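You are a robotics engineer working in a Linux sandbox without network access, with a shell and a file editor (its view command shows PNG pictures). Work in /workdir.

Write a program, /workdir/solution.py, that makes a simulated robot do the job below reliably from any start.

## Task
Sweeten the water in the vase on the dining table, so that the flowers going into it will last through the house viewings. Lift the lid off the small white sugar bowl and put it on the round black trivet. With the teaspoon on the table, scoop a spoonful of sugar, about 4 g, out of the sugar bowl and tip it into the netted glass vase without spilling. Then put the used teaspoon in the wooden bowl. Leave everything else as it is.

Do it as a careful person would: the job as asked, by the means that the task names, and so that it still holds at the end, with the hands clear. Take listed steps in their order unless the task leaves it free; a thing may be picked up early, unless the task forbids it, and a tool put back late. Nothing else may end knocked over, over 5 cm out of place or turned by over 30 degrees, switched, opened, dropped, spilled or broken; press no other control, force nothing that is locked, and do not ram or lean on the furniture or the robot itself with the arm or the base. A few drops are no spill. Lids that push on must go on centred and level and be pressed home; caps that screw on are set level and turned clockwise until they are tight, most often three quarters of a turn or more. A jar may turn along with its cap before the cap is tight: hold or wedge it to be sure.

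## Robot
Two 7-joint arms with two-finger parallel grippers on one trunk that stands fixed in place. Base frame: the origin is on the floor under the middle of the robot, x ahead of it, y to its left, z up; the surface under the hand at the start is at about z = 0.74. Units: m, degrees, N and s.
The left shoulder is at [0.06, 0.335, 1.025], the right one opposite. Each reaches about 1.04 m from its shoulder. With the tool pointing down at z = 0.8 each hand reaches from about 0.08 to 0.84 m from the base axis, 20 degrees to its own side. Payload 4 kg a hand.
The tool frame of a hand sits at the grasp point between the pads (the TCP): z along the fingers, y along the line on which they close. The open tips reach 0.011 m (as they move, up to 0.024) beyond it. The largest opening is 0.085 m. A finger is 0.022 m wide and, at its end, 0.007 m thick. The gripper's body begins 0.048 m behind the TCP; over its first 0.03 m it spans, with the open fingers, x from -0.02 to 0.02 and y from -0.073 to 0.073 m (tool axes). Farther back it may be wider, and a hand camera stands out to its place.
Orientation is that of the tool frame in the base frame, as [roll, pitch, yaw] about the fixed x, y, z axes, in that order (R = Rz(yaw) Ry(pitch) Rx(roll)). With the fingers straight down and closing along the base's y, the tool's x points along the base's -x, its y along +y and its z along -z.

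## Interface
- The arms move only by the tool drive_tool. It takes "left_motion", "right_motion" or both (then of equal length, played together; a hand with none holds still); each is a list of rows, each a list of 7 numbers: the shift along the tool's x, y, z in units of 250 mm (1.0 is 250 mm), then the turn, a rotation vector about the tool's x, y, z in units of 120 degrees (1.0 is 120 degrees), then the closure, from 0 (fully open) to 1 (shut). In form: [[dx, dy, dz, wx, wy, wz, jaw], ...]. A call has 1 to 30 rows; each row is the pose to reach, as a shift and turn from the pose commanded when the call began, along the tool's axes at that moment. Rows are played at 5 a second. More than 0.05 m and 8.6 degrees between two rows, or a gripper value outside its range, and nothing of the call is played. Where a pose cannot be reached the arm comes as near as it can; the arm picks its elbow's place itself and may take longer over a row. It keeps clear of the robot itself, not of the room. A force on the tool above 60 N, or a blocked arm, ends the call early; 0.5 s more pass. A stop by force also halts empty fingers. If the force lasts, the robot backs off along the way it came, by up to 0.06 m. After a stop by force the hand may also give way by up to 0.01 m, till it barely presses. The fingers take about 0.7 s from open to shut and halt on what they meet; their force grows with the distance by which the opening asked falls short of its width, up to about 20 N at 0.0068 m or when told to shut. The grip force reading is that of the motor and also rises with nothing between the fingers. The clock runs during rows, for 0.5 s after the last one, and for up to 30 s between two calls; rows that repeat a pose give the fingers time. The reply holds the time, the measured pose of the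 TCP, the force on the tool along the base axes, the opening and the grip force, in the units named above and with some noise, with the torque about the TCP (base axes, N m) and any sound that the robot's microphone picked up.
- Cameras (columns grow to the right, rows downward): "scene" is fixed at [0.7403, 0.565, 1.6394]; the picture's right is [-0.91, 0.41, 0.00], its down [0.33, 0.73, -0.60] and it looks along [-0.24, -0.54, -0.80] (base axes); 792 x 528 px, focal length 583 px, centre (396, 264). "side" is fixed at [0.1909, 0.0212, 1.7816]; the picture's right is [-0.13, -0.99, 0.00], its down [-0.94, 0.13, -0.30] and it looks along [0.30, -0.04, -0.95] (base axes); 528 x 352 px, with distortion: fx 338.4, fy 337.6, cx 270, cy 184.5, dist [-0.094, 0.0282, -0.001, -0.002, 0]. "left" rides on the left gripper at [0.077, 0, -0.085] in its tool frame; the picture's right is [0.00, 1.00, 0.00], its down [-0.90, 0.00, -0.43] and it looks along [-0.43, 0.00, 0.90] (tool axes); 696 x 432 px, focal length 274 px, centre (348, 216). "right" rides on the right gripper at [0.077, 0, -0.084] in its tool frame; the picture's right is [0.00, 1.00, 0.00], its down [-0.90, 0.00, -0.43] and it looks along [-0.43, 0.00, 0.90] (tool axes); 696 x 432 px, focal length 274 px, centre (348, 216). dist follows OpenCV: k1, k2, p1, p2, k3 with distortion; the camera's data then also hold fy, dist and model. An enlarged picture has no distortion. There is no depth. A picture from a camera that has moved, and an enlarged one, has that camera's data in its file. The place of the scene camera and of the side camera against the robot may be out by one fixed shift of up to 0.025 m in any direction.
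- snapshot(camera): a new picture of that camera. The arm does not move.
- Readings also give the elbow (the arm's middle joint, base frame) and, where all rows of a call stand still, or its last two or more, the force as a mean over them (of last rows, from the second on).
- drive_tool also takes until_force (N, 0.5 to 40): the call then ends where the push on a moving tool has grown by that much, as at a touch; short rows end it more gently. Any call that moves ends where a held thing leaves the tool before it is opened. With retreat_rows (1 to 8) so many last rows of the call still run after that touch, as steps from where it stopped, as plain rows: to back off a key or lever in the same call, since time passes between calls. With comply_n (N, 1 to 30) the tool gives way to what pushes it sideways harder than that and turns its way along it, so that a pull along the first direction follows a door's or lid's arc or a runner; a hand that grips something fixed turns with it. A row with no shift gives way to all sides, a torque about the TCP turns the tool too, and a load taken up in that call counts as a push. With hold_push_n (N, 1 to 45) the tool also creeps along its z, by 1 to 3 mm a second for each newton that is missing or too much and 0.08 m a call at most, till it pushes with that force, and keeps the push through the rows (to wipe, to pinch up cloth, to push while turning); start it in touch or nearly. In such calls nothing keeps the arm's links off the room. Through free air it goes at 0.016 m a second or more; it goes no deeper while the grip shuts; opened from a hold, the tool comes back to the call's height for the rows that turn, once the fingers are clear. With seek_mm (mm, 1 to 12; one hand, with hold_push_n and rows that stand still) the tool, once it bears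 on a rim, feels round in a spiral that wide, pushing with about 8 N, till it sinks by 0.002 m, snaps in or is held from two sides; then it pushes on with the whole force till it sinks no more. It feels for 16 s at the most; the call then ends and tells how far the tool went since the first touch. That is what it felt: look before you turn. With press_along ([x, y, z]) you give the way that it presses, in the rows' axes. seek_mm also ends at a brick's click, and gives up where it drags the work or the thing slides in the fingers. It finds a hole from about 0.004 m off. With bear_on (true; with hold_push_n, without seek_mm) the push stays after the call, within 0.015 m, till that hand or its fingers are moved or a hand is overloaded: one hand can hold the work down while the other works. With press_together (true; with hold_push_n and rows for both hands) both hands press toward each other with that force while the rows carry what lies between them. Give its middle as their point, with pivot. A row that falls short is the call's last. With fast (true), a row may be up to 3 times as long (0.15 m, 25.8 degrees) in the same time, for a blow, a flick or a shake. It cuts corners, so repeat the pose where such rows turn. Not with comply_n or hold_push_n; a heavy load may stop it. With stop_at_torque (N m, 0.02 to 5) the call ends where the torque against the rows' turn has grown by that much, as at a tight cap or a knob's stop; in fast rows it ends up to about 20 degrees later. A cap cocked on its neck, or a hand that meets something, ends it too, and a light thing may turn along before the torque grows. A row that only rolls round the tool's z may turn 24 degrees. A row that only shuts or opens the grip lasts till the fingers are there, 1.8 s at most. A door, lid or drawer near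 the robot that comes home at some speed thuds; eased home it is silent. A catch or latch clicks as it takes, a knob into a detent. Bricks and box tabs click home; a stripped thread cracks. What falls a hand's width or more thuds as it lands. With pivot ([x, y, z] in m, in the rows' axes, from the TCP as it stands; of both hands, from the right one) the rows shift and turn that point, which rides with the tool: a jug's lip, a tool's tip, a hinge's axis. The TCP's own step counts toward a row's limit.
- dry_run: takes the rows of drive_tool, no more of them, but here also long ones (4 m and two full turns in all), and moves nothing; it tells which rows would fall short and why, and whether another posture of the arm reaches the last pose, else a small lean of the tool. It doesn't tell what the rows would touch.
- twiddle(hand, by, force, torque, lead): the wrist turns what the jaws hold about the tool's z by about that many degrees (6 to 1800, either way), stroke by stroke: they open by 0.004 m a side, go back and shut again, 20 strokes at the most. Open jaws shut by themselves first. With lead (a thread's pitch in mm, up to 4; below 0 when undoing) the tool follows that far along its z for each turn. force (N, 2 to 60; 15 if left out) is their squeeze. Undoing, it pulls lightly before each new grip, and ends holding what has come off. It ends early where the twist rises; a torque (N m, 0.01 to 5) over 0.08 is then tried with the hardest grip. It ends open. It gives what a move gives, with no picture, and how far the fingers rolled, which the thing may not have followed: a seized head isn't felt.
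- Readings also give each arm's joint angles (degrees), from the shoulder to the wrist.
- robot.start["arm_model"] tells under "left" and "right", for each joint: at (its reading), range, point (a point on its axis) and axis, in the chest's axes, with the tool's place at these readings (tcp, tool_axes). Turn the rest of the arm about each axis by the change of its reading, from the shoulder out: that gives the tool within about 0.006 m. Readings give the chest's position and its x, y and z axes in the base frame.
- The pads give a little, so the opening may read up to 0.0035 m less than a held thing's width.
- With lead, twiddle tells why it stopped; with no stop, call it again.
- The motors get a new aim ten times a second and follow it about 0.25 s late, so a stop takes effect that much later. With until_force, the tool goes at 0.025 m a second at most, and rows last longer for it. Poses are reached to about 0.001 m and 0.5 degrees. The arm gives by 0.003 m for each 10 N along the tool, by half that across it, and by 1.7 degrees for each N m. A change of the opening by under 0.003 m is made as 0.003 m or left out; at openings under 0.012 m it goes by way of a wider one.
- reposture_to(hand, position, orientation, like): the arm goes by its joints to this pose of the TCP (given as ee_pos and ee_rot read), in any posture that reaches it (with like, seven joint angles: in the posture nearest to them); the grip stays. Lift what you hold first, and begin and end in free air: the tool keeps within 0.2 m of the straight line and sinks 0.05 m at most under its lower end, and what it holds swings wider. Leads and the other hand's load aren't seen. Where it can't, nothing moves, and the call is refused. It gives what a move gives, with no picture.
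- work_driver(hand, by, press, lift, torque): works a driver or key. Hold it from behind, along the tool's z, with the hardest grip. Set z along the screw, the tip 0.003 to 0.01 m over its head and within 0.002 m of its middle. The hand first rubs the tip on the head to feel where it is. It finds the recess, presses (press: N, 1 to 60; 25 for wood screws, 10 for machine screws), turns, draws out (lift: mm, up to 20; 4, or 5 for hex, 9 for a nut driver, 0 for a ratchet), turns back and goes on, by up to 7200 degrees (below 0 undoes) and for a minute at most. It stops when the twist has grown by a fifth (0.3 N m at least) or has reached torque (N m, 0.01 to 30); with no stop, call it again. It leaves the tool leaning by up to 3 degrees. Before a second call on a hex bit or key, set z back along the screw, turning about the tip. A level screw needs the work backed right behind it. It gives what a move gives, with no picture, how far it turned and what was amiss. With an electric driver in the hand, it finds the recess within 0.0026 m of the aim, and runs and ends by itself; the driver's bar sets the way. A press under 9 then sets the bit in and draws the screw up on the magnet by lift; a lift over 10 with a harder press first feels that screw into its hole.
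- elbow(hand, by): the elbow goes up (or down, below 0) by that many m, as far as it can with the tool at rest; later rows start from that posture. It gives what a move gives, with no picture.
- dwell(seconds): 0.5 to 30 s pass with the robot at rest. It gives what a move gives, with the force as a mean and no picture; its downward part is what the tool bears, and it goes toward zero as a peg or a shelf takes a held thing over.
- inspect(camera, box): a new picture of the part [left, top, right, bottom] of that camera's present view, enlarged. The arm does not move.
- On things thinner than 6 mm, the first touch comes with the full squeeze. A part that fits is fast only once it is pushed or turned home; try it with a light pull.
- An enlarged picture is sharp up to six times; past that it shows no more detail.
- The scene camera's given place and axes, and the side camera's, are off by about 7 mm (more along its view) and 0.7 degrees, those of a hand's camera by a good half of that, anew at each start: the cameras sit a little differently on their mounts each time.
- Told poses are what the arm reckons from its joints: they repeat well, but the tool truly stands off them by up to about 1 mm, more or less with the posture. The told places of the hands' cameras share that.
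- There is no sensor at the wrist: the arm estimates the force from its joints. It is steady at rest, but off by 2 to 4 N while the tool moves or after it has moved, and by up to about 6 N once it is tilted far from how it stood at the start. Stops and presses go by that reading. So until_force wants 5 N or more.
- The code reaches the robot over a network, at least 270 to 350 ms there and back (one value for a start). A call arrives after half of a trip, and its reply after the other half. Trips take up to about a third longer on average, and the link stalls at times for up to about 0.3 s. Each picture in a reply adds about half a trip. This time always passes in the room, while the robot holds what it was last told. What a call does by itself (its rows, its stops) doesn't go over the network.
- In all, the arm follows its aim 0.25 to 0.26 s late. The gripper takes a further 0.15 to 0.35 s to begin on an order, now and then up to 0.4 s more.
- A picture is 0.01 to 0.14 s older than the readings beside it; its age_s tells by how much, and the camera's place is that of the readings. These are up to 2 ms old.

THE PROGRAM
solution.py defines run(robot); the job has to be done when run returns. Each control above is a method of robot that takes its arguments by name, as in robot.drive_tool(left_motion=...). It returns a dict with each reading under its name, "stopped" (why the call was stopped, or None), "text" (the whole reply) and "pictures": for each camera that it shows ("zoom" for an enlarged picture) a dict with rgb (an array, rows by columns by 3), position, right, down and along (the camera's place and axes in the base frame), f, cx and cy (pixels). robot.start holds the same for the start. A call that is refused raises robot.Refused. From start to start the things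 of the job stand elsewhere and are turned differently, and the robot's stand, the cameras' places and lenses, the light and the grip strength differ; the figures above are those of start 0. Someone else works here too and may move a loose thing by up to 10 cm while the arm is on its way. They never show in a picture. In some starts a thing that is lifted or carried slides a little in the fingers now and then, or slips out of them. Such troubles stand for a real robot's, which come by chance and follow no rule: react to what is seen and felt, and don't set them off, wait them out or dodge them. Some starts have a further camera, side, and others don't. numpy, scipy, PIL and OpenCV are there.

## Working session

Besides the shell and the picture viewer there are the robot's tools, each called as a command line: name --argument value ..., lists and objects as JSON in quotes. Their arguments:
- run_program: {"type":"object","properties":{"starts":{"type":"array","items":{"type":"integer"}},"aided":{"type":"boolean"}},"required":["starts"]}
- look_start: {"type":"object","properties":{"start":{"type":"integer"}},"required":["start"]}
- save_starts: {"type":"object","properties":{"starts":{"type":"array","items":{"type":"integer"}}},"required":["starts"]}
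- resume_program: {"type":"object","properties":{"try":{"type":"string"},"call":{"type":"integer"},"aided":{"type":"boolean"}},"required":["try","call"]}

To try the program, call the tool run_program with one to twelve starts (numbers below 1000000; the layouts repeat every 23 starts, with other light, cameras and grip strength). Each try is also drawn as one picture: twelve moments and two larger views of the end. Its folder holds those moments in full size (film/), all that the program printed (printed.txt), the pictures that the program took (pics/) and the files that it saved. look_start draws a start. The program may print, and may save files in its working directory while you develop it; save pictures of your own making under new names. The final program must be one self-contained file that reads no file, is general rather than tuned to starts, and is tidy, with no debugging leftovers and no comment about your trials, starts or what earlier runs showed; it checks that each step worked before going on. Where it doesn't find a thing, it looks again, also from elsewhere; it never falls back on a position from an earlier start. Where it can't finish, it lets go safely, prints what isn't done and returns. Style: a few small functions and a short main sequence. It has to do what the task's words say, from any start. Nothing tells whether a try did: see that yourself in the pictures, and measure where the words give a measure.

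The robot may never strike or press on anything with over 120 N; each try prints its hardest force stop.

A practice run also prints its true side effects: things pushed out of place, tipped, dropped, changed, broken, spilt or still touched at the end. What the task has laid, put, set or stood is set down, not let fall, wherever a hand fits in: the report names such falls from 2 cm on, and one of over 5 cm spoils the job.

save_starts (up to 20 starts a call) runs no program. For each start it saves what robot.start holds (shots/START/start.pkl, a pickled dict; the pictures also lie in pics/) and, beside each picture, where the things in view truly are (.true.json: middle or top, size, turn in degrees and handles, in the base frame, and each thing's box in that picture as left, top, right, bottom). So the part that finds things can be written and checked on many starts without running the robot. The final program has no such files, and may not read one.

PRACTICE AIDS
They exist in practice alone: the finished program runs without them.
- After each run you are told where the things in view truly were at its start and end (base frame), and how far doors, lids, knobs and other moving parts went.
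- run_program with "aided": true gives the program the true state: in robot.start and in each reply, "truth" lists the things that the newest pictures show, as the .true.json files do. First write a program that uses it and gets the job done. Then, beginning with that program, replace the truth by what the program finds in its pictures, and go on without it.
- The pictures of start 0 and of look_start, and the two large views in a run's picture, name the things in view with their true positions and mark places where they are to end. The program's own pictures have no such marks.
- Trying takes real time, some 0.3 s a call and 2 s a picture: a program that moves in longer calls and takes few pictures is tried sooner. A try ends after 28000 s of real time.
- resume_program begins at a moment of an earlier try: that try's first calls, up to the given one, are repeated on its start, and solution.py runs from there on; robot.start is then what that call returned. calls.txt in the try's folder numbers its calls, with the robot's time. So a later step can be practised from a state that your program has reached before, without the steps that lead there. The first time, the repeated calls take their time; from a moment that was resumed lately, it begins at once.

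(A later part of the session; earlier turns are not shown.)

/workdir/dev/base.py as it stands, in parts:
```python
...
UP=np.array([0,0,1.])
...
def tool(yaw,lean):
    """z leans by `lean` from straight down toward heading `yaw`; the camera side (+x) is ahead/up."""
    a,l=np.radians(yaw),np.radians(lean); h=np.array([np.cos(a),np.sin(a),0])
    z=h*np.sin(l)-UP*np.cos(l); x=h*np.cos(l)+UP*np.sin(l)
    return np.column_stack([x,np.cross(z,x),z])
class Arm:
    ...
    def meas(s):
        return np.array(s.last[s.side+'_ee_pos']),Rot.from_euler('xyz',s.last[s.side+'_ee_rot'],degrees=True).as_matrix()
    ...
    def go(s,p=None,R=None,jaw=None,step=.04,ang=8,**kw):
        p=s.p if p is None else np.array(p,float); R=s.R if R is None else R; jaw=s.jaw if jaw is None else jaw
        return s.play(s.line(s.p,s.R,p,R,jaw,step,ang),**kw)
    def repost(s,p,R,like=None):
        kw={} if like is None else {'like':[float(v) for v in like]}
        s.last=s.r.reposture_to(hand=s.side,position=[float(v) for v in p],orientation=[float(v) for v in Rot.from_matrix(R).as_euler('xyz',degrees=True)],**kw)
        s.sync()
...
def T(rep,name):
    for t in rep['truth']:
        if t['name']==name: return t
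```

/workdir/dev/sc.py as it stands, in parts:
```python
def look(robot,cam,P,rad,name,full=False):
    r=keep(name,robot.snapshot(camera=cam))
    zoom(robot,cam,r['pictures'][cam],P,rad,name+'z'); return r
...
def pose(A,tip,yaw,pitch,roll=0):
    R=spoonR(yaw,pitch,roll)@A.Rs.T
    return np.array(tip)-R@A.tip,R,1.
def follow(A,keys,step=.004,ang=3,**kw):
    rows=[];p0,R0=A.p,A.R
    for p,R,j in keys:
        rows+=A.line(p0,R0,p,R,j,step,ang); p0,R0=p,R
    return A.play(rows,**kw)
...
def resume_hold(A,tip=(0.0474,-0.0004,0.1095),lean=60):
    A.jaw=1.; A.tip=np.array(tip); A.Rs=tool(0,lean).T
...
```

```bash
cd /workdir; ls; ls dev runs; cat dev/base.py; cat dev/sc.py
```

```text
dev
m.png
m_left0.png
m_left1.png
m_right0.png
m_right1.png
m_scene0.png
m_scene1.png
pics
runs
shots
solution.py
start0
tab.py
dev:
an.py
base.py
kin.py
mont.py
p1.py
p10.py
p11.py
p12.py
p2.py
p3.py
p4.py
p5.py
p6.py
p7.py
p8.py
p9.py
sc.py

runs:
003_start0
004_start0
005_start0
006_start0
007_start0
008_start0
009_start0
010_start0
011_start0
012_start10
012_start11
012_start21
012_start33
013_start10
013_start11
013_start33
014_start21
015_start10
015_start11
015_start33
016_start11
016_start33
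import numpy as np, cv2, pickle, time
from scipy.spatial.transform import Rotation as Rot
np.set_printoptions(precision=4,suppress=True)
UP=np.array([0,0,1.])
def unit(v): v=np.asarray(v,float); return v/np.linalg.norm(v)
def tool(yaw,lean):
    """z leans by `lean` from straight down toward heading `yaw`; the camera side (+x) is ahead/up."""
    a,l=np.radians(yaw),np.radians(lean); h=np.array([np.cos(a),np.sin(a),0])
    z=h*np.sin(l)-UP*np.cos(l); x=h*np.cos(l)+UP*np.sin(l)
    return np.column_stack([x,np.cross(z,x),z])
class Arm:
    def __init__(s,robot,side):
        s.r=robot; s.side=side; s.last=robot.start; s.jaw=0.; s.sync()
    def meas(s):
        return np.array(s.last[s.side+'_ee_pos']),Rot.from_euler('xyz',s.last[s.side+'_ee_rot'],degrees=True).as_matrix()
    def sync(s): s.p,s.R=s.meas()
    def row(s,p,R,jaw):
        return [*(s.R.T@(p-s.p)/.25),*(Rot.from_matrix(s.R.T@R).as_rotvec(degrees=True)/120),float(jaw)]
    def play(s,poses,**kw):
        for i in range(0,len(poses),30):
            ch=poses[i:i+30]
            s.last=s.r.drive_tool(**{s.side+'_motion':[[float(v) for v in s.row(*q)] for q in ch]},**kw)
            s.p,s.R,s.jaw=ch[-1]
            if s.last['stopped']:
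                ('changed' in s.last['stopped']) or print('STOP',s.last['stopped'][:70]); s.sync(); return False
        return True
    def line(s,p0,R0,p,R,jaw,step=.04,ang=8):
        rv=Rot.from_matrix(R0.T@R).as_rotvec()
        n=max(1,int(np.ceil(max(np.linalg.norm(p-p0)/step,np.degrees(np.linalg.norm(rv))/ang))))
        return [(p0+(p-p0)*k/n,R0@Rot.from_rotvec(rv*k/n).as_matrix(),jaw) for k in range(1,n+1)]
    def go(s,p=None,R=None,jaw=None,step=.04,ang=8,**kw):
        p=s.p if p is None else np.array(p,float); R=s.R if R is None else R; jaw=s.jaw if jaw is None else jaw
        return s.play(s.line(s.p,s.R,p,R,jaw,step,ang),**kw)
    def repost(s,p,R,like=None):
        kw={} if like is None else {'like':[float(v) for v in like]}
        s.last=s.r.reposture_to(hand=s.side,position=[float(v) for v in p],orientation=[float(v) for v in Rot.from_matrix(R).as_euler('xyz',degrees=True)],**kw)
        s.sync()
    def rep(s,tag=''):
        l=s.last; h=s.side; p,R=s.meas()
        print(tag,'t',l['time'],'p',p,'err',p-s.p,round(np.degrees(Rot.from_matrix(s.R.T@R).magnitude()),2),'F',l[h+'_ft_force'],'open',l[h+'_opening'],l[h+'_finger_force'],'q',l[h+'_joint angles'])
def project(c,P):
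    d=np.asarray(P,float)-np.array(c['position']); z=d@np.array(c['along'])
    return np.stack([c['cx']+c['f']*(d@np.array(c['right']))/z,c['cy']+c['f']*(d@np.array(c['down']))/z],-1)
def keep(name,rep):
    pickle.dump(rep,open(name+'.pkl','wb'))
    return rep
def zoom(robot,cam,c,P,rad,name):
    u=project(c,P); z=(np.array(P)-c['position'])@np.array(c['along']); r=c['f']*rad/z
    H,W=c['rgb'].shape[:2]
    box=[int(max(0,u[0]-r*1.3)),int(max(0,u[1]-r)),int(min(W,u[0]+r*1.3)),int(min(H,u[1]+r))]
    return keep(name,robot.inspect(camera=cam,box=box))
def T(rep,name):
    for t in rep['truth']:
        if t['name']==name: return t
def look(robot,cam,P,rad,name,full=False):
    r=keep(name,robot.snapshot(camera=cam))
    zoom(robot,cam,r['pictures'][cam],P,rad,name+'z'); return r
def spoonR(yaw,pitch,roll=0):
    return Rot.from_euler('ZYX',[yaw,pitch,roll],degrees=True).as_matrix()
TIP=np.array([.070,0,.009])
def grasp(A,c,yaw,lean=45,sg=-.035):
    Rs=spoonR(yaw,0); R=tool(yaw,lean); o=np.array([c[0],c[1],.74])
    corner=o+Rs@[sg,0,0.0005]
    g=corner-R@[-.011,0,.0238]
    A.repost(g+[0,0,.12],R); A.go(g+[0,0,.012],jaw=.72); A.rep('pre')
    A.go(g-[0,0,.006],step=.003,until_force=5); A.rep('touch')
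    A.go(A.p+[0,0,.0012]); A.rep('up')
    A.go(jaw=1); A.rep('shut')
    p,R=A.meas()
    A.tip=R.T@(o+Rs@TIP-p); A.Rs=R.T@Rs
    pass
def pose(A,tip,yaw,pitch,roll=0):
    R=spoonR(yaw,pitch,roll)@A.Rs.T
    return np.array(tip)-R@A.tip,R,1.
def follow(A,keys,step=.004,ang=3,**kw):
    rows=[];p0,R0=A.p,A.R
    for p,R,j in keys:
        rows+=A.line(p0,R0,p,R,j,step,ang); p0,R0=p,R
    return A.play(rows,**kw)
def sp(A,tag):
    A.rep(tag); t=T(A.last,'teaspoon')
    if t: print('    spoon',t['centre'],t['yaw'],t['tilt'],t['foot_top_z'],t['handles'])
def resume_hold(A,tip=(0.0474,-0.0004,0.1095),lean=60):
    A.jaw=1.; A.tip=np.array(tip); A.Rs=tool(0,lean).T
def sideview(robot,L,c,yaw,name,dist=.15,rad=.03,up=0):
    R=tool(yaw-90,90-up); d=Rot.from_euler('ZY',[yaw-90,up],degrees=True).apply([1,0,0])
    L.go(c-d*dist-R@[.077,0,-.084],R); L.rep('view')
    look(robot,'left',c,rad,name)
def lidoff(robot,L):
    st=robot.start; k=np.array(T(st,'sugar bowl lid')['handles'][0]); t=np.array(T(st,'trivet')['centre'])
    R=tool(-30,35); L.repost(k+[-.05,.02,.2],R)
    for i in range(4):
        k=np.array(T(L.last,'sugar bowl lid')['handles'][0]); g=k-R[:,2]*.017
        L.go(g+[0,0,.07],jaw=.45); k=np.array(T(L.last,'sugar bowl lid')['handles'][0]); g=k-R[:,2]*.017
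        L.go(g+[0,0,.04]); L.go(g,step=.02); L.go(jaw=1)
        e=g.copy(); e[:2]+=t[:2]-k[:2]; e[2]=g[2]-k[2]+.79
        if L.go(g+[0,0,.025],step=.01) and L.go([e[0],e[1],g[2]+.025]) and L.go(e+[0,0,.01]): break
    L.go(e-[0,0,.006],step=.004,until_force=6); L.go(jaw=.45); L.go(L.p+[0,0,.15]); L.go([.55,.4,1.1],tool(0,35),jaw=0)
def faceR(side=1,slope=5):
    """tool axes in the spoon frame: z along the handle toward the bowl, y across its faces"""
    z=spoonR(0,-slope)@[1,0,0]; x=np.array([0,side,0.]); return np.column_stack([x,np.cross(z,x),z])
def handover(robot,A,L,where,yawh,side=1):
    for k in range(6):
        t=T(A.last,'teaspoon'); c=np.array([*t['centre'][:2],.74]); Rs=spoonR(t['yaw'],0); R=tool(t['yaw'],20)
        g=c+Rs@[0.0,0,.0015]-R@[-.011,0,.0238]
        if k==0: A.repost(g+[0,0,.15],R)
        A.go(g+[0,0,.03],R,jaw=.7)
        if np.linalg.norm(np.array(T(A.last,'teaspoon')['centre'][:2])-c[:2])>.003: continue
        A.go(g,step=.01); A.go(jaw=1)
        p,R=A.meas(); A.tip=R.T@(c+Rs@TIP-p); A.Rs=R.T@Rs
        if A.go(g+[0,0,.2],step=.02) and follow(A,[pose(A,where,yawh,0)],.03,7): break
        A.go(A.p+[0,0,.05],jaw=.7)
    A.rep('offer'); t=T(A.last,'teaspoon'); print(t['centre'],t['yaw'],t['tilt'])
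    Rs=spoonR(t['yaw'],0); o=np.array(t['centre'])-Rs@[0,0,.007]; R=Rs@faceR(side)
    g=o+Rs@[-.040,0,.0027]-R@[0,0,.0238]
    L.repost(g-R[:,2]*.07,R); L.go(jaw=.65); L.go(g,step=.01); L.rep('take'); L.go(jaw=1); L.rep('shut'); A.go(jaw=.6); A.go(A.p+[0,0,.1]); L.last=A.last
    t=T(A.last,'teaspoon'); print(t['centre'],t['yaw'],t['tilt'])
    p,R=L.meas(); L.tip=R.T@(o+Rs@TIP-p); L.Rs=R.T@Rs; print(L.tip)
```

```bash
cd /workdir; cat dev/kin.py dev/an.py tab.py dev/mont.py; ls runs/016_start11 runs/016_start11/pics; cat runs/016_start11/calls.txt | tail -20; tail -20 runs/016_start11/printed.txt
```

```text
class Kin:
    def __init__(s,start,side):
        m=start['arm_model'][side]; o=np.array(start['chest position'])
        s.at=np.radians(m['at']); s.lim=np.radians(m['range']); s.pt=np.array(m['point'])+o
        s.ax=np.array([unit(a) for a in m['axis']]); s.tcp=np.array(m['tcp'])+o
        s.R0=Rot.from_matrix(np.array(m['tool_axes']).T).as_matrix()
    def fk(s,q):
        R,t=np.eye(3),np.zeros(3); P=[];A=[]
        for Ri,pt,ax in zip(Rot.from_rotvec(s.ax*(q-s.at)[:,None]).as_matrix(),s.pt,s.ax):
            P.append(R@pt+t); A.append(R@ax)
            t=t+R@(pt-Ri@pt); R=R@Ri
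        return R@s.tcp+t,R@s.R0,np.array(P),np.array(A)
    def ik(s,p,R,q,rest=None,n=60):
        q=q.copy()
        for i in range(n):
            p1,R1,P,A=s.fk(q)
            e=np.r_[p-p1,.3*Rot.from_matrix(R@R1.T).as_rotvec()]
            if np.linalg.norm(e)<3e-4 and (rest is None or i>15): break
            J=np.vstack([np.cross(A,p1-P).T,.3*A.T]); Ji=J.T@np.linalg.inv(J@J.T+1e-4*np.eye(6))
            d=Ji@e
            if rest is not None and i<n-15: d+=(np.eye(7)-Ji@J)@(rest-q)*.2
            q=np.clip(q+d*min(1,.4/np.abs(d).max()),s.lim[:,0],s.lim[:,1])
        return q,np.linalg.norm(e)
import sys; sys.path.insert(0,'/workdir/dev')
from base import *
from mont import mont
def ld(p):
    r=pickle.load(open(p,'rb')); return r
def pic(p):
    r=ld(p); return list(r['pictures'].values())[0]
def ray(c,u):
    u=np.asarray(u,float)
    return np.array(c['along'])+((u[...,0:1]-c['cx'])*np.array(c['right'])+(u[...,1:2]-c['cy'])*np.array(c['down']))/c['f']
def onz(c,u,z):
    d=ray(c,u); o=np.array(c['position']); return o+d*((z-o[2])/d[...,2:3])
def rect(c,ctr,z,half,res):
    g=np.arange(-half,half,res); X,Y=np.meshgrid(ctr[0]+g,ctr[1]+g,indexing='ij')
    u=project(c,np.stack([X,Y,X*0+z],-1)).astype(np.float32)
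    return cv2.remap(c['rgb'],u[...,0],u[...,1],cv2.INTER_LINEAR)
import json,glob,pickle,sys
def truth(s):
    T={}
    for f in sorted(glob.glob(f'shots/{s}/pics/*.true.json')):
        for t in json.load(open(f))['things']:
            T.setdefault(t['name'],t)
    return T
if __name__=='__main__':
  for s in range(40):
    T=truth(s); st=pickle.load(open(f'shots/{s}/start.pkl','rb'))
    o=f'{s:2d} '
    for n,k in [('teaspoon','sp'),('sugar bowl','sb'),('trivet','tr'),('netted glass vase','va'),('wooden bowl','wb')]:
        t=T.get(n)
        o+=f"{k} {t['centre'][0]:.3f},{t['centre'][1]:.3f},{t['foot_top_z'][0]:.3f} y{t['yaw']:.0f} | " if t else k+' none | '
    print(o, 'side' in st['pictures'], [n for n in T if n not in('teaspoon','sugar bowl','trivet','netted glass vase','wooden bowl','sugar bowl lid','checked place mat','salt shaker')])
  for n in ['teaspoon','sugar bowl','sugar bowl lid','trivet','netted glass vase','wooden bowl']:
    print(n,set(tuple(truth(s)[n]['size']) for s in range(40) if n in truth(s)))
import cv2,numpy as np,sys
def mont(files,out,cols=2,scale=1.0):
    ims=[cv2.imread(f) if isinstance(f,str) else f for f in files]
    ims=[cv2.resize(i,None,fx=scale,fy=scale,interpolation=cv2.INTER_AREA) if scale!=1 else i for i in ims]
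    H=max(i.shape[0] for i in ims); W=max(i.shape[1] for i in ims)
    rows=(len(ims)+cols-1)//cols
    M=np.zeros((rows*H,cols*W,3),np.uint8)
    for k,i in enumerate(ims):
        M[k//cols*H:k//cols*H+i.shape[0],k%cols*W:k%cols*W+i.shape[1]]=i
    cv2.imwrite(out,M)
if __name__=='__main__':
    mont(sys.argv[3:],'/workdir/m.png',int(sys.argv[1]),float(sys.argv[2]))
runs/016_start11:
a.pkl
az.pkl
b.pkl
bz.pkl
calls.txt
film
film.png
pics
printed.txt
solution.py

runs/016_start11/pics:
000_left.json
000_left.png
000_right.json
000_right.png
000_scene.json
000_scene.png
000_side.json
000_side.png
034_right.json
034_right.png
035_zoom.json
035_zoom.png
036_left.json
036_left.png
037_zoom.json
037_zoom.png
24 63.0 s drive_tool
25 63.3 s snapshot
26 63.8 s inspect
27 64.2 s snapshot
28 64.7 s inspect
29 67.8 s drive_tool
30 70.1 s drive_tool
31 76.2 s drive_tool
32 80.7 s drive_tool
33 87.5 s drive_tool
34 91.3 s drive_tool
35 94.0 s drive_tool
36 100.8 s drive_tool
37 102.0 s drive_tool
38 105.8 s drive_tool
39 110.3 s drive_tool
40 112.3 s drive_tool
41 118.3 s drive_tool
42 122.7 s drive_tool
43 124.8 s drive_tool
offer t 47.6 p [ 0.5974 -0.1054  1.0176] err [ 0.0001  0.0004 -0.0011] 0.19 F [-2.3, 0.9, -0.6] open 0.006 32.0 q [22.8, 44.7, -25.3, 52.0, 36.2, 94.2, -112.6]
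[0.596, -0.103, 0.997] -71.0 5
take t 58.3 p [ 0.5748 -0.0427  0.9905] err [-0.0005  0.0001 -0.0001] 0.3 F [-1.3, -4.3, 2.0] open 0.0304 0.1 q [1.4, 56.0, -13.9, 110.5, -116.4, 78.3, 82.8]
shut t 59.9 p [ 0.5752 -0.0431  0.9901] err [-0.0001 -0.0003 -0.0005] 0.46 F [-1.4, -5.0, 2.9] open 0.0032 29.1 q [1.5, 55.9, -13.8, 110.5, -116.5, 78.0, 82.7]
[0.596, -0.102, 0.999] -71.0 3
[ 0.     -0.0029  0.1338]
STOP stopped in row 7 (left hand): the arm was blocked (forearm on somethin
over 1,-2,3 t36; dig 2,-2,3 t25; out 2,-2,4 t5; hover 2,-2,3 t8; up 1,-2,4 t8; high 1,-2,4 t8; down 4,-5,5 t15; dump 4,-5,5 t35; 
over 4,-5,5 t35; dig 4,-5,5 t24; out 4,-4,5 t5; hover 5,-5,5 t11; 
```

View /workdir/runs/016_start11/film.png

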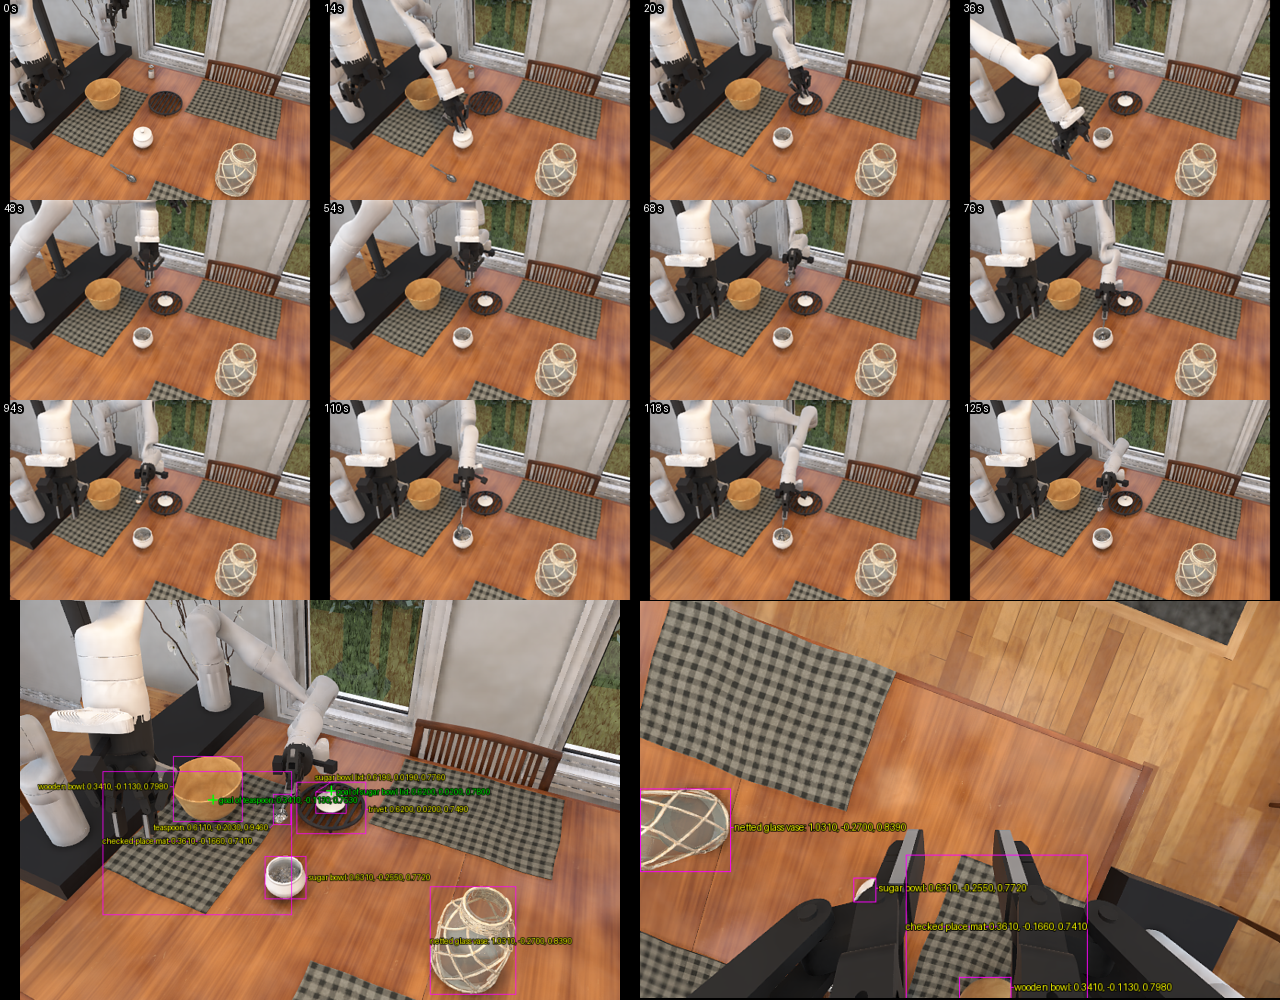

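```bash
cd /workdir; cat dev/p12.py; python3 tab.py | head -24; cat runs/016_start11/printed.txt | cut -c1-250; python3 dev/mont.py 2 1 runs/016_start11/pics/034_right.png runs/016_start11/pics/035_zoom.png runs/016_start11/pics/036_left.png runs/016_start11/pics/037_zoom.png
```

```text
def run(robot):
    L=Arm(robot,'left'); Rr=Arm(robot,'right')
    lidoff(robot,L); Rr.last=L.last
    b=np.array([*T(L.last,'sugar bowl')['centre'][:2],0])
    handover(robot,Rr,L,[.62,-.17,1.0],-70)
    look(robot,'right',L.p+L.R@L.tip*.5,.08,'a'); look(robot,'left',L.p+L.R@L.tip*.7,.04,'b')
    Rr.go([.55,-.5,1.15]); A=L
    def st(tag):
        t=T(A.last,'teaspoon'); p,R=A.meas(); tip=p+R@A.tip; c=tip-R@A.Rs@[.07,0,.002]; d=np.round(A.Rs.T@R.T@(np.array(t['centre'])-c)*1000,0).astype(int)
        return f"{tag} {d[0]},{d[1]},{d[2]} t{t['tilt']}; "
    yaw=-70; h=np.array([np.cos(np.radians(yaw)),np.sin(np.radians(yaw)),0])
    K=lambda r,z,ph: pose(A,b+h*r+UP*z,yaw,ph); ok=True; o=''
    for n in range(3):
        for tag,keys,s,a in [('over',[K(.015,.88,30),K(.015,.82,40)],.03,7),('dig',[K(.008,.79,48),K(-.003,.77,58),K(.008,.753,56),K(.022,.755,47),K(.030,.762,38),K(.031,.775,29)],.004,3),
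            ('out',[K(.029,.79,22),K(.025,.82,20),K(.025,.92,0)],.006,3),('hover',[K(.015,.93,-4),K(.025,.92,-4)]*3,.002,3),('up',[K(.02,1.0,-4)],.01,3),('high',[K(.0,1.01,-4),K(.02,1.0,-4)]*2,.003,3),('down',[K(.02,.92,0),K(.02,.82,20)],.01,3),('dump',[K(.01,.80,45),K(0,.785,62),K(.015,.83,40)],.01,6)]:
            if not ok: break
            ok=follow(A,keys,s,a); o+=st(tag)
        o+='\n'
    print(o)
 0 sp 0.401,-0.253,0.740 y1 | sb 0.680,0.000,0.740 y-90 | tr 0.670,0.270,0.740 y-90 | va 0.819,-0.003,0.740 y-174 | wb 0.398,0.125,0.742 y171 |  True []
 1 sp 0.486,-0.387,0.740 y20 | sb 0.630,-0.050,0.740 y-90 | tr 0.620,0.220,0.740 y-90 | va 0.785,-0.055,0.740 y6 | wb 0.400,-0.116,0.742 y70 |  True []
 2 sp 0.373,-0.421,0.740 y-110 | sb 0.630,-0.050,0.740 y-90 | tr 0.620,0.220,0.740 y-90 | va 0.894,-0.101,0.740 y21 | wb 0.331,0.044,0.742 y141 |  True []
 3 sp 0.542,-0.159,0.740 y-99 | sb 0.630,-0.050,0.740 y-90 | tr 0.620,0.220,0.740 y-90 | va 0.872,-0.061,0.740 y-155 | wb 0.374,-0.023,0.742 y94 |  True []
 4 sp 0.658,-0.596,0.740 y122 | sb 0.630,-0.250,0.740 y-90 | tr 0.620,0.020,0.740 y-90 | va 1.034,-0.275,0.740 y45 | wb 0.336,-0.160,0.742 y-113 |  True []
 5 sp 0.456,-0.466,0.740 y60 | sb 0.680,-0.100,0.740 y-90 | tr 0.670,0.170,0.740 y-90 | va 0.923,-0.112,0.740 y59 | wb 0.444,-0.213,0.740 y136 |  True []
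 6 sp 0.472,-0.302,0.740 y-64 | sb 0.730,0.050,0.740 y-90 | tr 0.720,0.320,0.740 y-90 | va 0.896,0.054,0.740 y-44 | wb 0.441,-0.064,0.740 y-47 |  True []
 7 sp 0.555,-0.433,0.740 y-156 | sb 0.630,-0.050,0.740 y-90 | tr 0.620,0.220,0.740 y-90 | va 0.860,-0.076,0.740 y-118 | wb 0.330,0.084,0.742 y-178 |  True []
 8 sp 0.670,-0.201,0.740 y-101 | sb 0.630,0.000,0.740 y-90 | tr 0.620,0.270,0.740 y-90 | va 0.859,-0.049,0.740 y-13 | wb 0.311,-0.117,0.740 y6 |  True []
 9 sp 0.493,-0.299,0.740 y-174 | sb 0.630,-0.100,0.740 y-90 | tr 0.620,0.170,0.740 y-90 | va 0.826,-0.163,0.740 y89 | wb 0.329,-0.042,0.742 y10 |  True []
10 sp 0.682,-0.443,0.740 y11 | sb 0.680,-0.100,0.740 y-90 | tr 0.670,0.170,0.740 y-90 | va 0.951,-0.132,0.740 y-44 | wb 0.419,-0.175,0.742 y177 |  True []
11 sp 0.624,-0.418,0.740 y-11 | sb 0.630,-0.250,0.740 y-90 | tr 0.620,0.020,0.740 y-90 | va 1.031,-0.270,0.740 y44 | wb 0.341,-0.113,0.742 y-71 |  True []
12 sp 0.566,-0.329,0.740 y-51 | sb 0.630,0.000,0.740 y-90 | tr 0.620,0.270,0.740 y-90 | va 0.897,-0.005,0.740 y-48 | wb 0.398,-0.082,0.741 y-159 |  True []
13 sp 0.413,-0.523,0.740 y16 | sb 0.630,-0.250,0.740 y-90 | tr 0.620,0.020,0.740 y-90 | va 1.033,-0.294,0.740 y113 | wb 0.345,-0.282,0.742 y97 |  True []
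14 sp 0.435,-0.373,0.740 y-35 | sb 0.630,-0.050,0.740 y-90 | tr 0.620,0.220,0.740 y-90 | va 0.954,-0.045,0.740 y0 | wb 0.288,-0.010,0.742 y-112 |  True []
15 sp 0.691,-0.229,0.740 y-132 | sb 0.630,0.000,0.740 y-90 | tr 0.620,0.270,0.740 y-90 | va 0.987,0.007,0.740 y-5 | wb 0.279,0.048,0.742 y-78 |  True []
16 sp 0.513,-0.334,0.740 y-18 | sb 0.630,0.050,0.740 y-90 | tr 0.620,0.320,0.740 y-90 | va 0.984,0.024,0.740 y21 | wb 0.303,0.019,0.742 y-163 |  True []
17 sp 0.696,-0.372,0.740 y123 | sb 0.630,0.000,0.740 y-90 | tr 0.620,0.270,0.740 y-90 | va 0.931,-0.039,0.740 y10 | wb 0.440,-0.009,0.742 y155 |  True []
18 sp 0.610,-0.235,0.740 y-40 | sb 0.630,-0.050,0.740 y-90 | tr 0.620,0.220,0.740 y-90 | va 0.983,-0.054,0.740 y-102 | wb 0.292,-0.083,0.742 y-5 |  True []
19 sp 0.619,-0.279,0.740 y138 | sb 0.630,-0.100,0.740 y-90 | tr 0.620,0.170,0.740 y-90 | va 0.796,-0.073,0.740 y-163 | wb 0.442,-0.068,0.742 y49 |  True []
20 sp 0.629,0.104,0.740 y32 | sb 0.630,0.450,0.740 y-90 | tr 0.620,0.720,0.740 y-90 | va 1.023,0.444,0.740 y125 | wb 0.397,0.320,0.743 y-133 |  True []
21 sp 0.706,-0.281,0.740 y86 | sb 0.680,0.000,0.740 y-90 | tr 0.670,0.270,0.740 y-90 | va 0.896,-0.058,0.740 y2 | wb 0.430,-0.053,0.742 y-140 |  True []
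22 sp 0.442,-0.285,0.740 y56 | sb 0.630,-0.050,0.740 y-90 | tr 0.620,0.220,0.740 y-90 | va 0.832,-0.073,0.740 y-29 | wb 0.347,0.016,0.742 y-143 |  True []
23 sp 0.401,-0.253,0.740 y1 | sb 0.680,0.000,0.740 y-90 | tr 0.670,0.270,0.740 y-90 | va 0.819,-0.003,0.740 y-174 | wb 0.398,0.125,0.742 y171 |  True []
offer t 47.6 p [ 0.5974 -0.1054  1.0176] err [ 0.0001  0.0004 -0.0011] 0.19 F [-2.3, 0.9, -0.6] open 0.006 32.0 q [22.8, 44.7, -25.3, 52.0, 36.2, 94.2, -112.6]
[0.596, -0.103, 0.997] -71.0 5
take t 58.3 p [ 0.5748 -0.0427  0.9905] err [-0.0005  0.0001 -0.0001] 0.3 F [-1.3, -4.3, 2.0] open 0.0304 0.1 q [1.4, 56.0, -13.9, 110.5, -116.4, 78.3, 82.8]
shut t 59.9 p [ 0.5752 -0.0431  0.9901] err [-0.0001 -0.0003 -0.0005] 0.46 F [-1.4, -5.0, 2.9] open 0.0032 29.1 q [1.5, 55.9, -13.8, 110.5, -116.5, 78.0, 82.7]
[0.596, -0.102, 0.999] -71.0 3
[ 0.     -0.0029  0.1338]
STOP stopped in row 7 (left hand): the arm was blocked (forearm on somethin
over 1,-2,3 t36; dig 2,-2,3 t25; out 2,-2,4 t5; hover 2,-2,3 t8; up 1,-2,4 t8; high 1,-2,4 t8; down 4,-5,5 t15; dump 4,-5,5 t35; 
over 4,-5,5 t35; dig 4,-5,5 t24; out 4,-4,5 t5; hover 5,-5,5 t11; 
```

View /workdir/m.png

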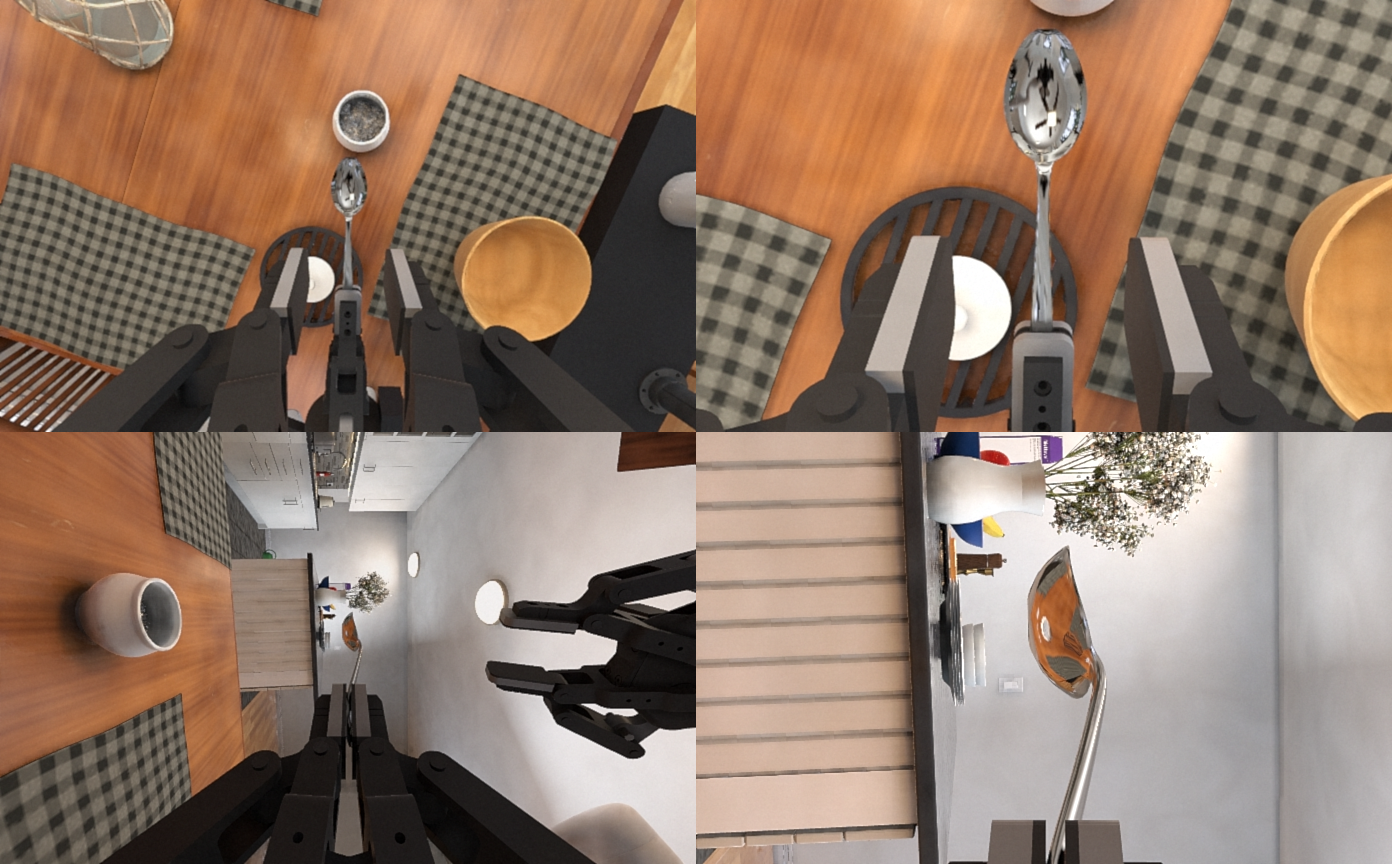

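```bash
cd /workdir
cat dev/p6.py dev/p10.py; ls runs/008_start0 runs/014_start21; cat runs/014_start21/calls.txt | tail -22; python3 -c "
import pickle
s=pickle.load(open('shots/0/start.pkl','rb')); print(s['arm_model']['right']['range'], s.keys())"
```

```text
def run(robot):
    L=Arm(robot,'left'); A=Arm(robot,'right'); resume_hold(A)
    robot.snapshot(camera='scene')
    follow(A,[pose(A,[.69,0.01,1.0],45,-4),pose(A,[.72,-0.03,1.05],20,-4)],.015,3); sp(A,'up')
    look(robot,'right',A.p+A.R@A.tip*.8,.03,'a')
    c=np.array([.72,-.03,1.05])-spoonR(20,-4)@[.023,0,0]
    L.repost([.62,.2,1.0],tool(-70,90))
    sideview(robot,L,c,20,'b'); sideview(robot,L,c,20,'c',rad=.08); sideview(robot,L,c,20,'d',up=35)
    L.go([.55,.3,1.1])
    v=np.array([.819,-.003,0]); yaw=45
    def P(z,pitch,roll):
        return pose(A,v+UP*z+spoonR(yaw,pitch,roll)@[.023,0,0],yaw,pitch,roll)
    follow(A,[P(1.0,-4,0),P(.958,-4,0)],.015,3); sp(A,'vase')
    look(robot,'right',v+UP*.94,.05,'e')
    follow(A,[P(.953,10,40),P(.953,20,60)],.015,5); sp(A,'vase')
    look(robot,'right',v+UP*.94,.05,'f')
    follow(A,[P(.953,25,100)],.015,5); sp(A,'vase')
    look(robot,'right',v+UP*.94,.05,'g')
    follow(A,[P(.958,0,0),pose(A,[.72,-0.03,1.05],20,0)],.03,7); sp(A,'vase')
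    c=np.array([.72,-.03,1.05])-spoonR(20,0)@[.023,0,0]
    look(robot,'right',A.p+A.R@A.tip*.8,.03,'h')
    sideview(robot,L,c,20,'i')
    L.go([.55,.3,1.1])
def run(robot):
    L=Arm(robot,'left'); A=Arm(robot,'right'); A.rep=lambda *a:None
    lidoff(robot,L); A.last=L.last
    t=T(A.last,'teaspoon'); grasp(A,t['centre'],t['yaw'],60,-.033); print(A.tip)
    b=np.array([.68,0,0]); yaw=60; h=np.array([np.cos(np.radians(yaw)),np.sin(np.radians(yaw)),0])
    K=lambda r,z,ph: pose(A,b+h*r+UP*z,yaw,ph)
    def st(tag):
        t=T(A.last,'teaspoon'); s=T(A.last,'sugar bowl'); p,R=A.meas(); tip=p+R@A.tip; c=tip-R@A.Rs@[.07,0,.002]
        print(tag,'tip',round((tip-b)@h,4),round(tip[2],4),'F',A.last['right_ft_force'],'dsp',np.round((np.array(t['centre'])-c)*1000,1),t['tilt'],'bowl',s['centre'],s['tilt'])
    A.go(A.p+[0,0,.1],step=.02); follow(A,[K(.015,.85,20),K(.015,.82,40)],.03,7); st('over')
    robot.snapshot(camera='scene')
    follow(A,[K(.008,.79,48),K(-.003,.77,58),K(.002,.753,62)])
    for z in np.arange(.751,.741,-.0015):
        follow(A,[K(.002,z,64)]); st('floor')
        if abs(T(A.last,'teaspoon')['tilt']-64)>1.5 or A.last['right_ft_force'][2]>3: break
    follow(A,[K(.010,.76,58),K(.022,.756,50)]); st('a')
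    for r in np.arange(.024,.04,.002):
        follow(A,[K(r,.756,46)]); st('wall756')
        if abs(T(A.last,'sugar bowl')['centre'][1])>.0015: break
runs/008_start0:
a.pkl
az.pkl
b.pkl
bz.pkl
c.pkl
calls.txt
cz.pkl
d.pkl
dz.pkl
e.pkl
ez.pkl
f.pkl
film
film.png
fz.pkl
pics
printed.txt
solution.py

runs/014_start21:
calls.txt
film
film.png
pics
printed.txt
solution.py
11 24.6 s drive_tool
12 27.4 s drive_tool
13 30.9 s reposture_to
14 32.9 s drive_tool
15 35.3 s drive_tool
16 36.3 s drive_tool
17 38.0 s drive_tool
18 39.8 s drive_tool
19 43.2 s drive_tool
20 43.5 s snapshot
21 47.5 s drive_tool
22 48.7 s drive_tool
23 49.7 s drive_tool
24 50.7 s drive_tool
25 51.8 s drive_tool
26 54.0 s drive_tool
27 55.4 s drive_tool
28 56.4 s drive_tool
29 57.4 s drive_tool
30 58.4 s drive_tool
31 59.5 s drive_tool
32 60.5 s drive_tool
[[-175.0, 175.0], [-126.0, 126.0], [-175.0, 175.0], [2.0, 145.0], [-175.0, 175.0], [-117.0, 117.0], [-175.0, 175.0]] dict_keys(['stopped', 'text', 'time', 'left_ee_pos', 'left_ee_rot', 'left_ft_force', 'left_torque', 'left_opening', 'left_finger_force', 'left_joint angles', 'left_elbow', 'right_ee_pos', 'right_ee_rot', 'right_ft_force', 'right_torque', 'right_opening', 'right_finger_force', 'right_joint angles', 'right_elbow', 'chest position', 'chest axes', 'pictures', 'arm_model'])
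```

```bash
cd /workdir; cat > dev/p13.py <<'E'
def run(robot):
    L=Arm(robot,'left'); A=Arm(robot,'right'); resume_hold(A,(.0477,-.0005,.1089)); A.rep=lambda *a:None; L.rep=lambda *a:None
    b=np.array([.68,0,0]); yaw=60; h=np.array([np.cos(np.radians(yaw)),np.sin(np.radians(yaw)),0])
    K=lambda r,z,ph: pose(A,b+h*r+UP*z,yaw,ph)
    def st(tag):
        t=T(A.last,'teaspoon'); s=T(A.last,'sugar bowl'); p,R=A.meas(); tip=p+R@A.tip; c=tip-R@A.Rs@[.07,0,.002]
        print(tag,'dsp',np.round((np.array(t['centre'])-c)*1000,1),t['tilt'],'bowl',s['centre'])
    c=b+UP*.885
    R=tool(150,90); d=R[:,2]
    L.repost([.60,.25,1.0],tool(-30,90)); R=tool(-30,90); L.go(c-R[:,2]*.20-R@[.077,0,-.084]+[0,0,.06],R); L.go(c-R[:,2]*.20-R@[.077,0,-.084]+[0,0,.02],R)
    V={'A':[(.010,.79,50),(.002,.765,60),(.003,.7495,61),(.012,.7495,54),(.022,.7505,47),(.030,.757,39),(.034,.765,32),(.035,.775,25),(.034,.785,18),(.031,.797,9),(.027,.81,0)],
       'B':[(.010,.79,50),(.002,.765,60),(.003,.7495,61),(.012,.7495,54),(.022,.7505,47),(.028,.756,41),(.028,.775,45),(.005,.775,55),(.002,.765,60),(.003,.7495,61),(.012,.7495,54),(.022,.7505,47),(.030,.757,39),(.034,.765,32),(.035,.775,25),(.034,.785,18),(.031,.797,9),(.027,.81,0)]}
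    for k,v in V.items():
        follow(A,[K(*q) for q in v]); st(k)
        follow(A,[K(.023,.885,0)],.01)
        look(robot,'right',c,.03,k+'t'); look(robot,'left',c,.025,k+'s')
        follow(A,[K(.02,.82,10),K(.01,.80,45),K(0,.785,62),K(.015,.82,40)],.01,6)
E
cat dev/base.py dev/sc.py dev/p13.py > solution.py
```

```text
(no output)
```

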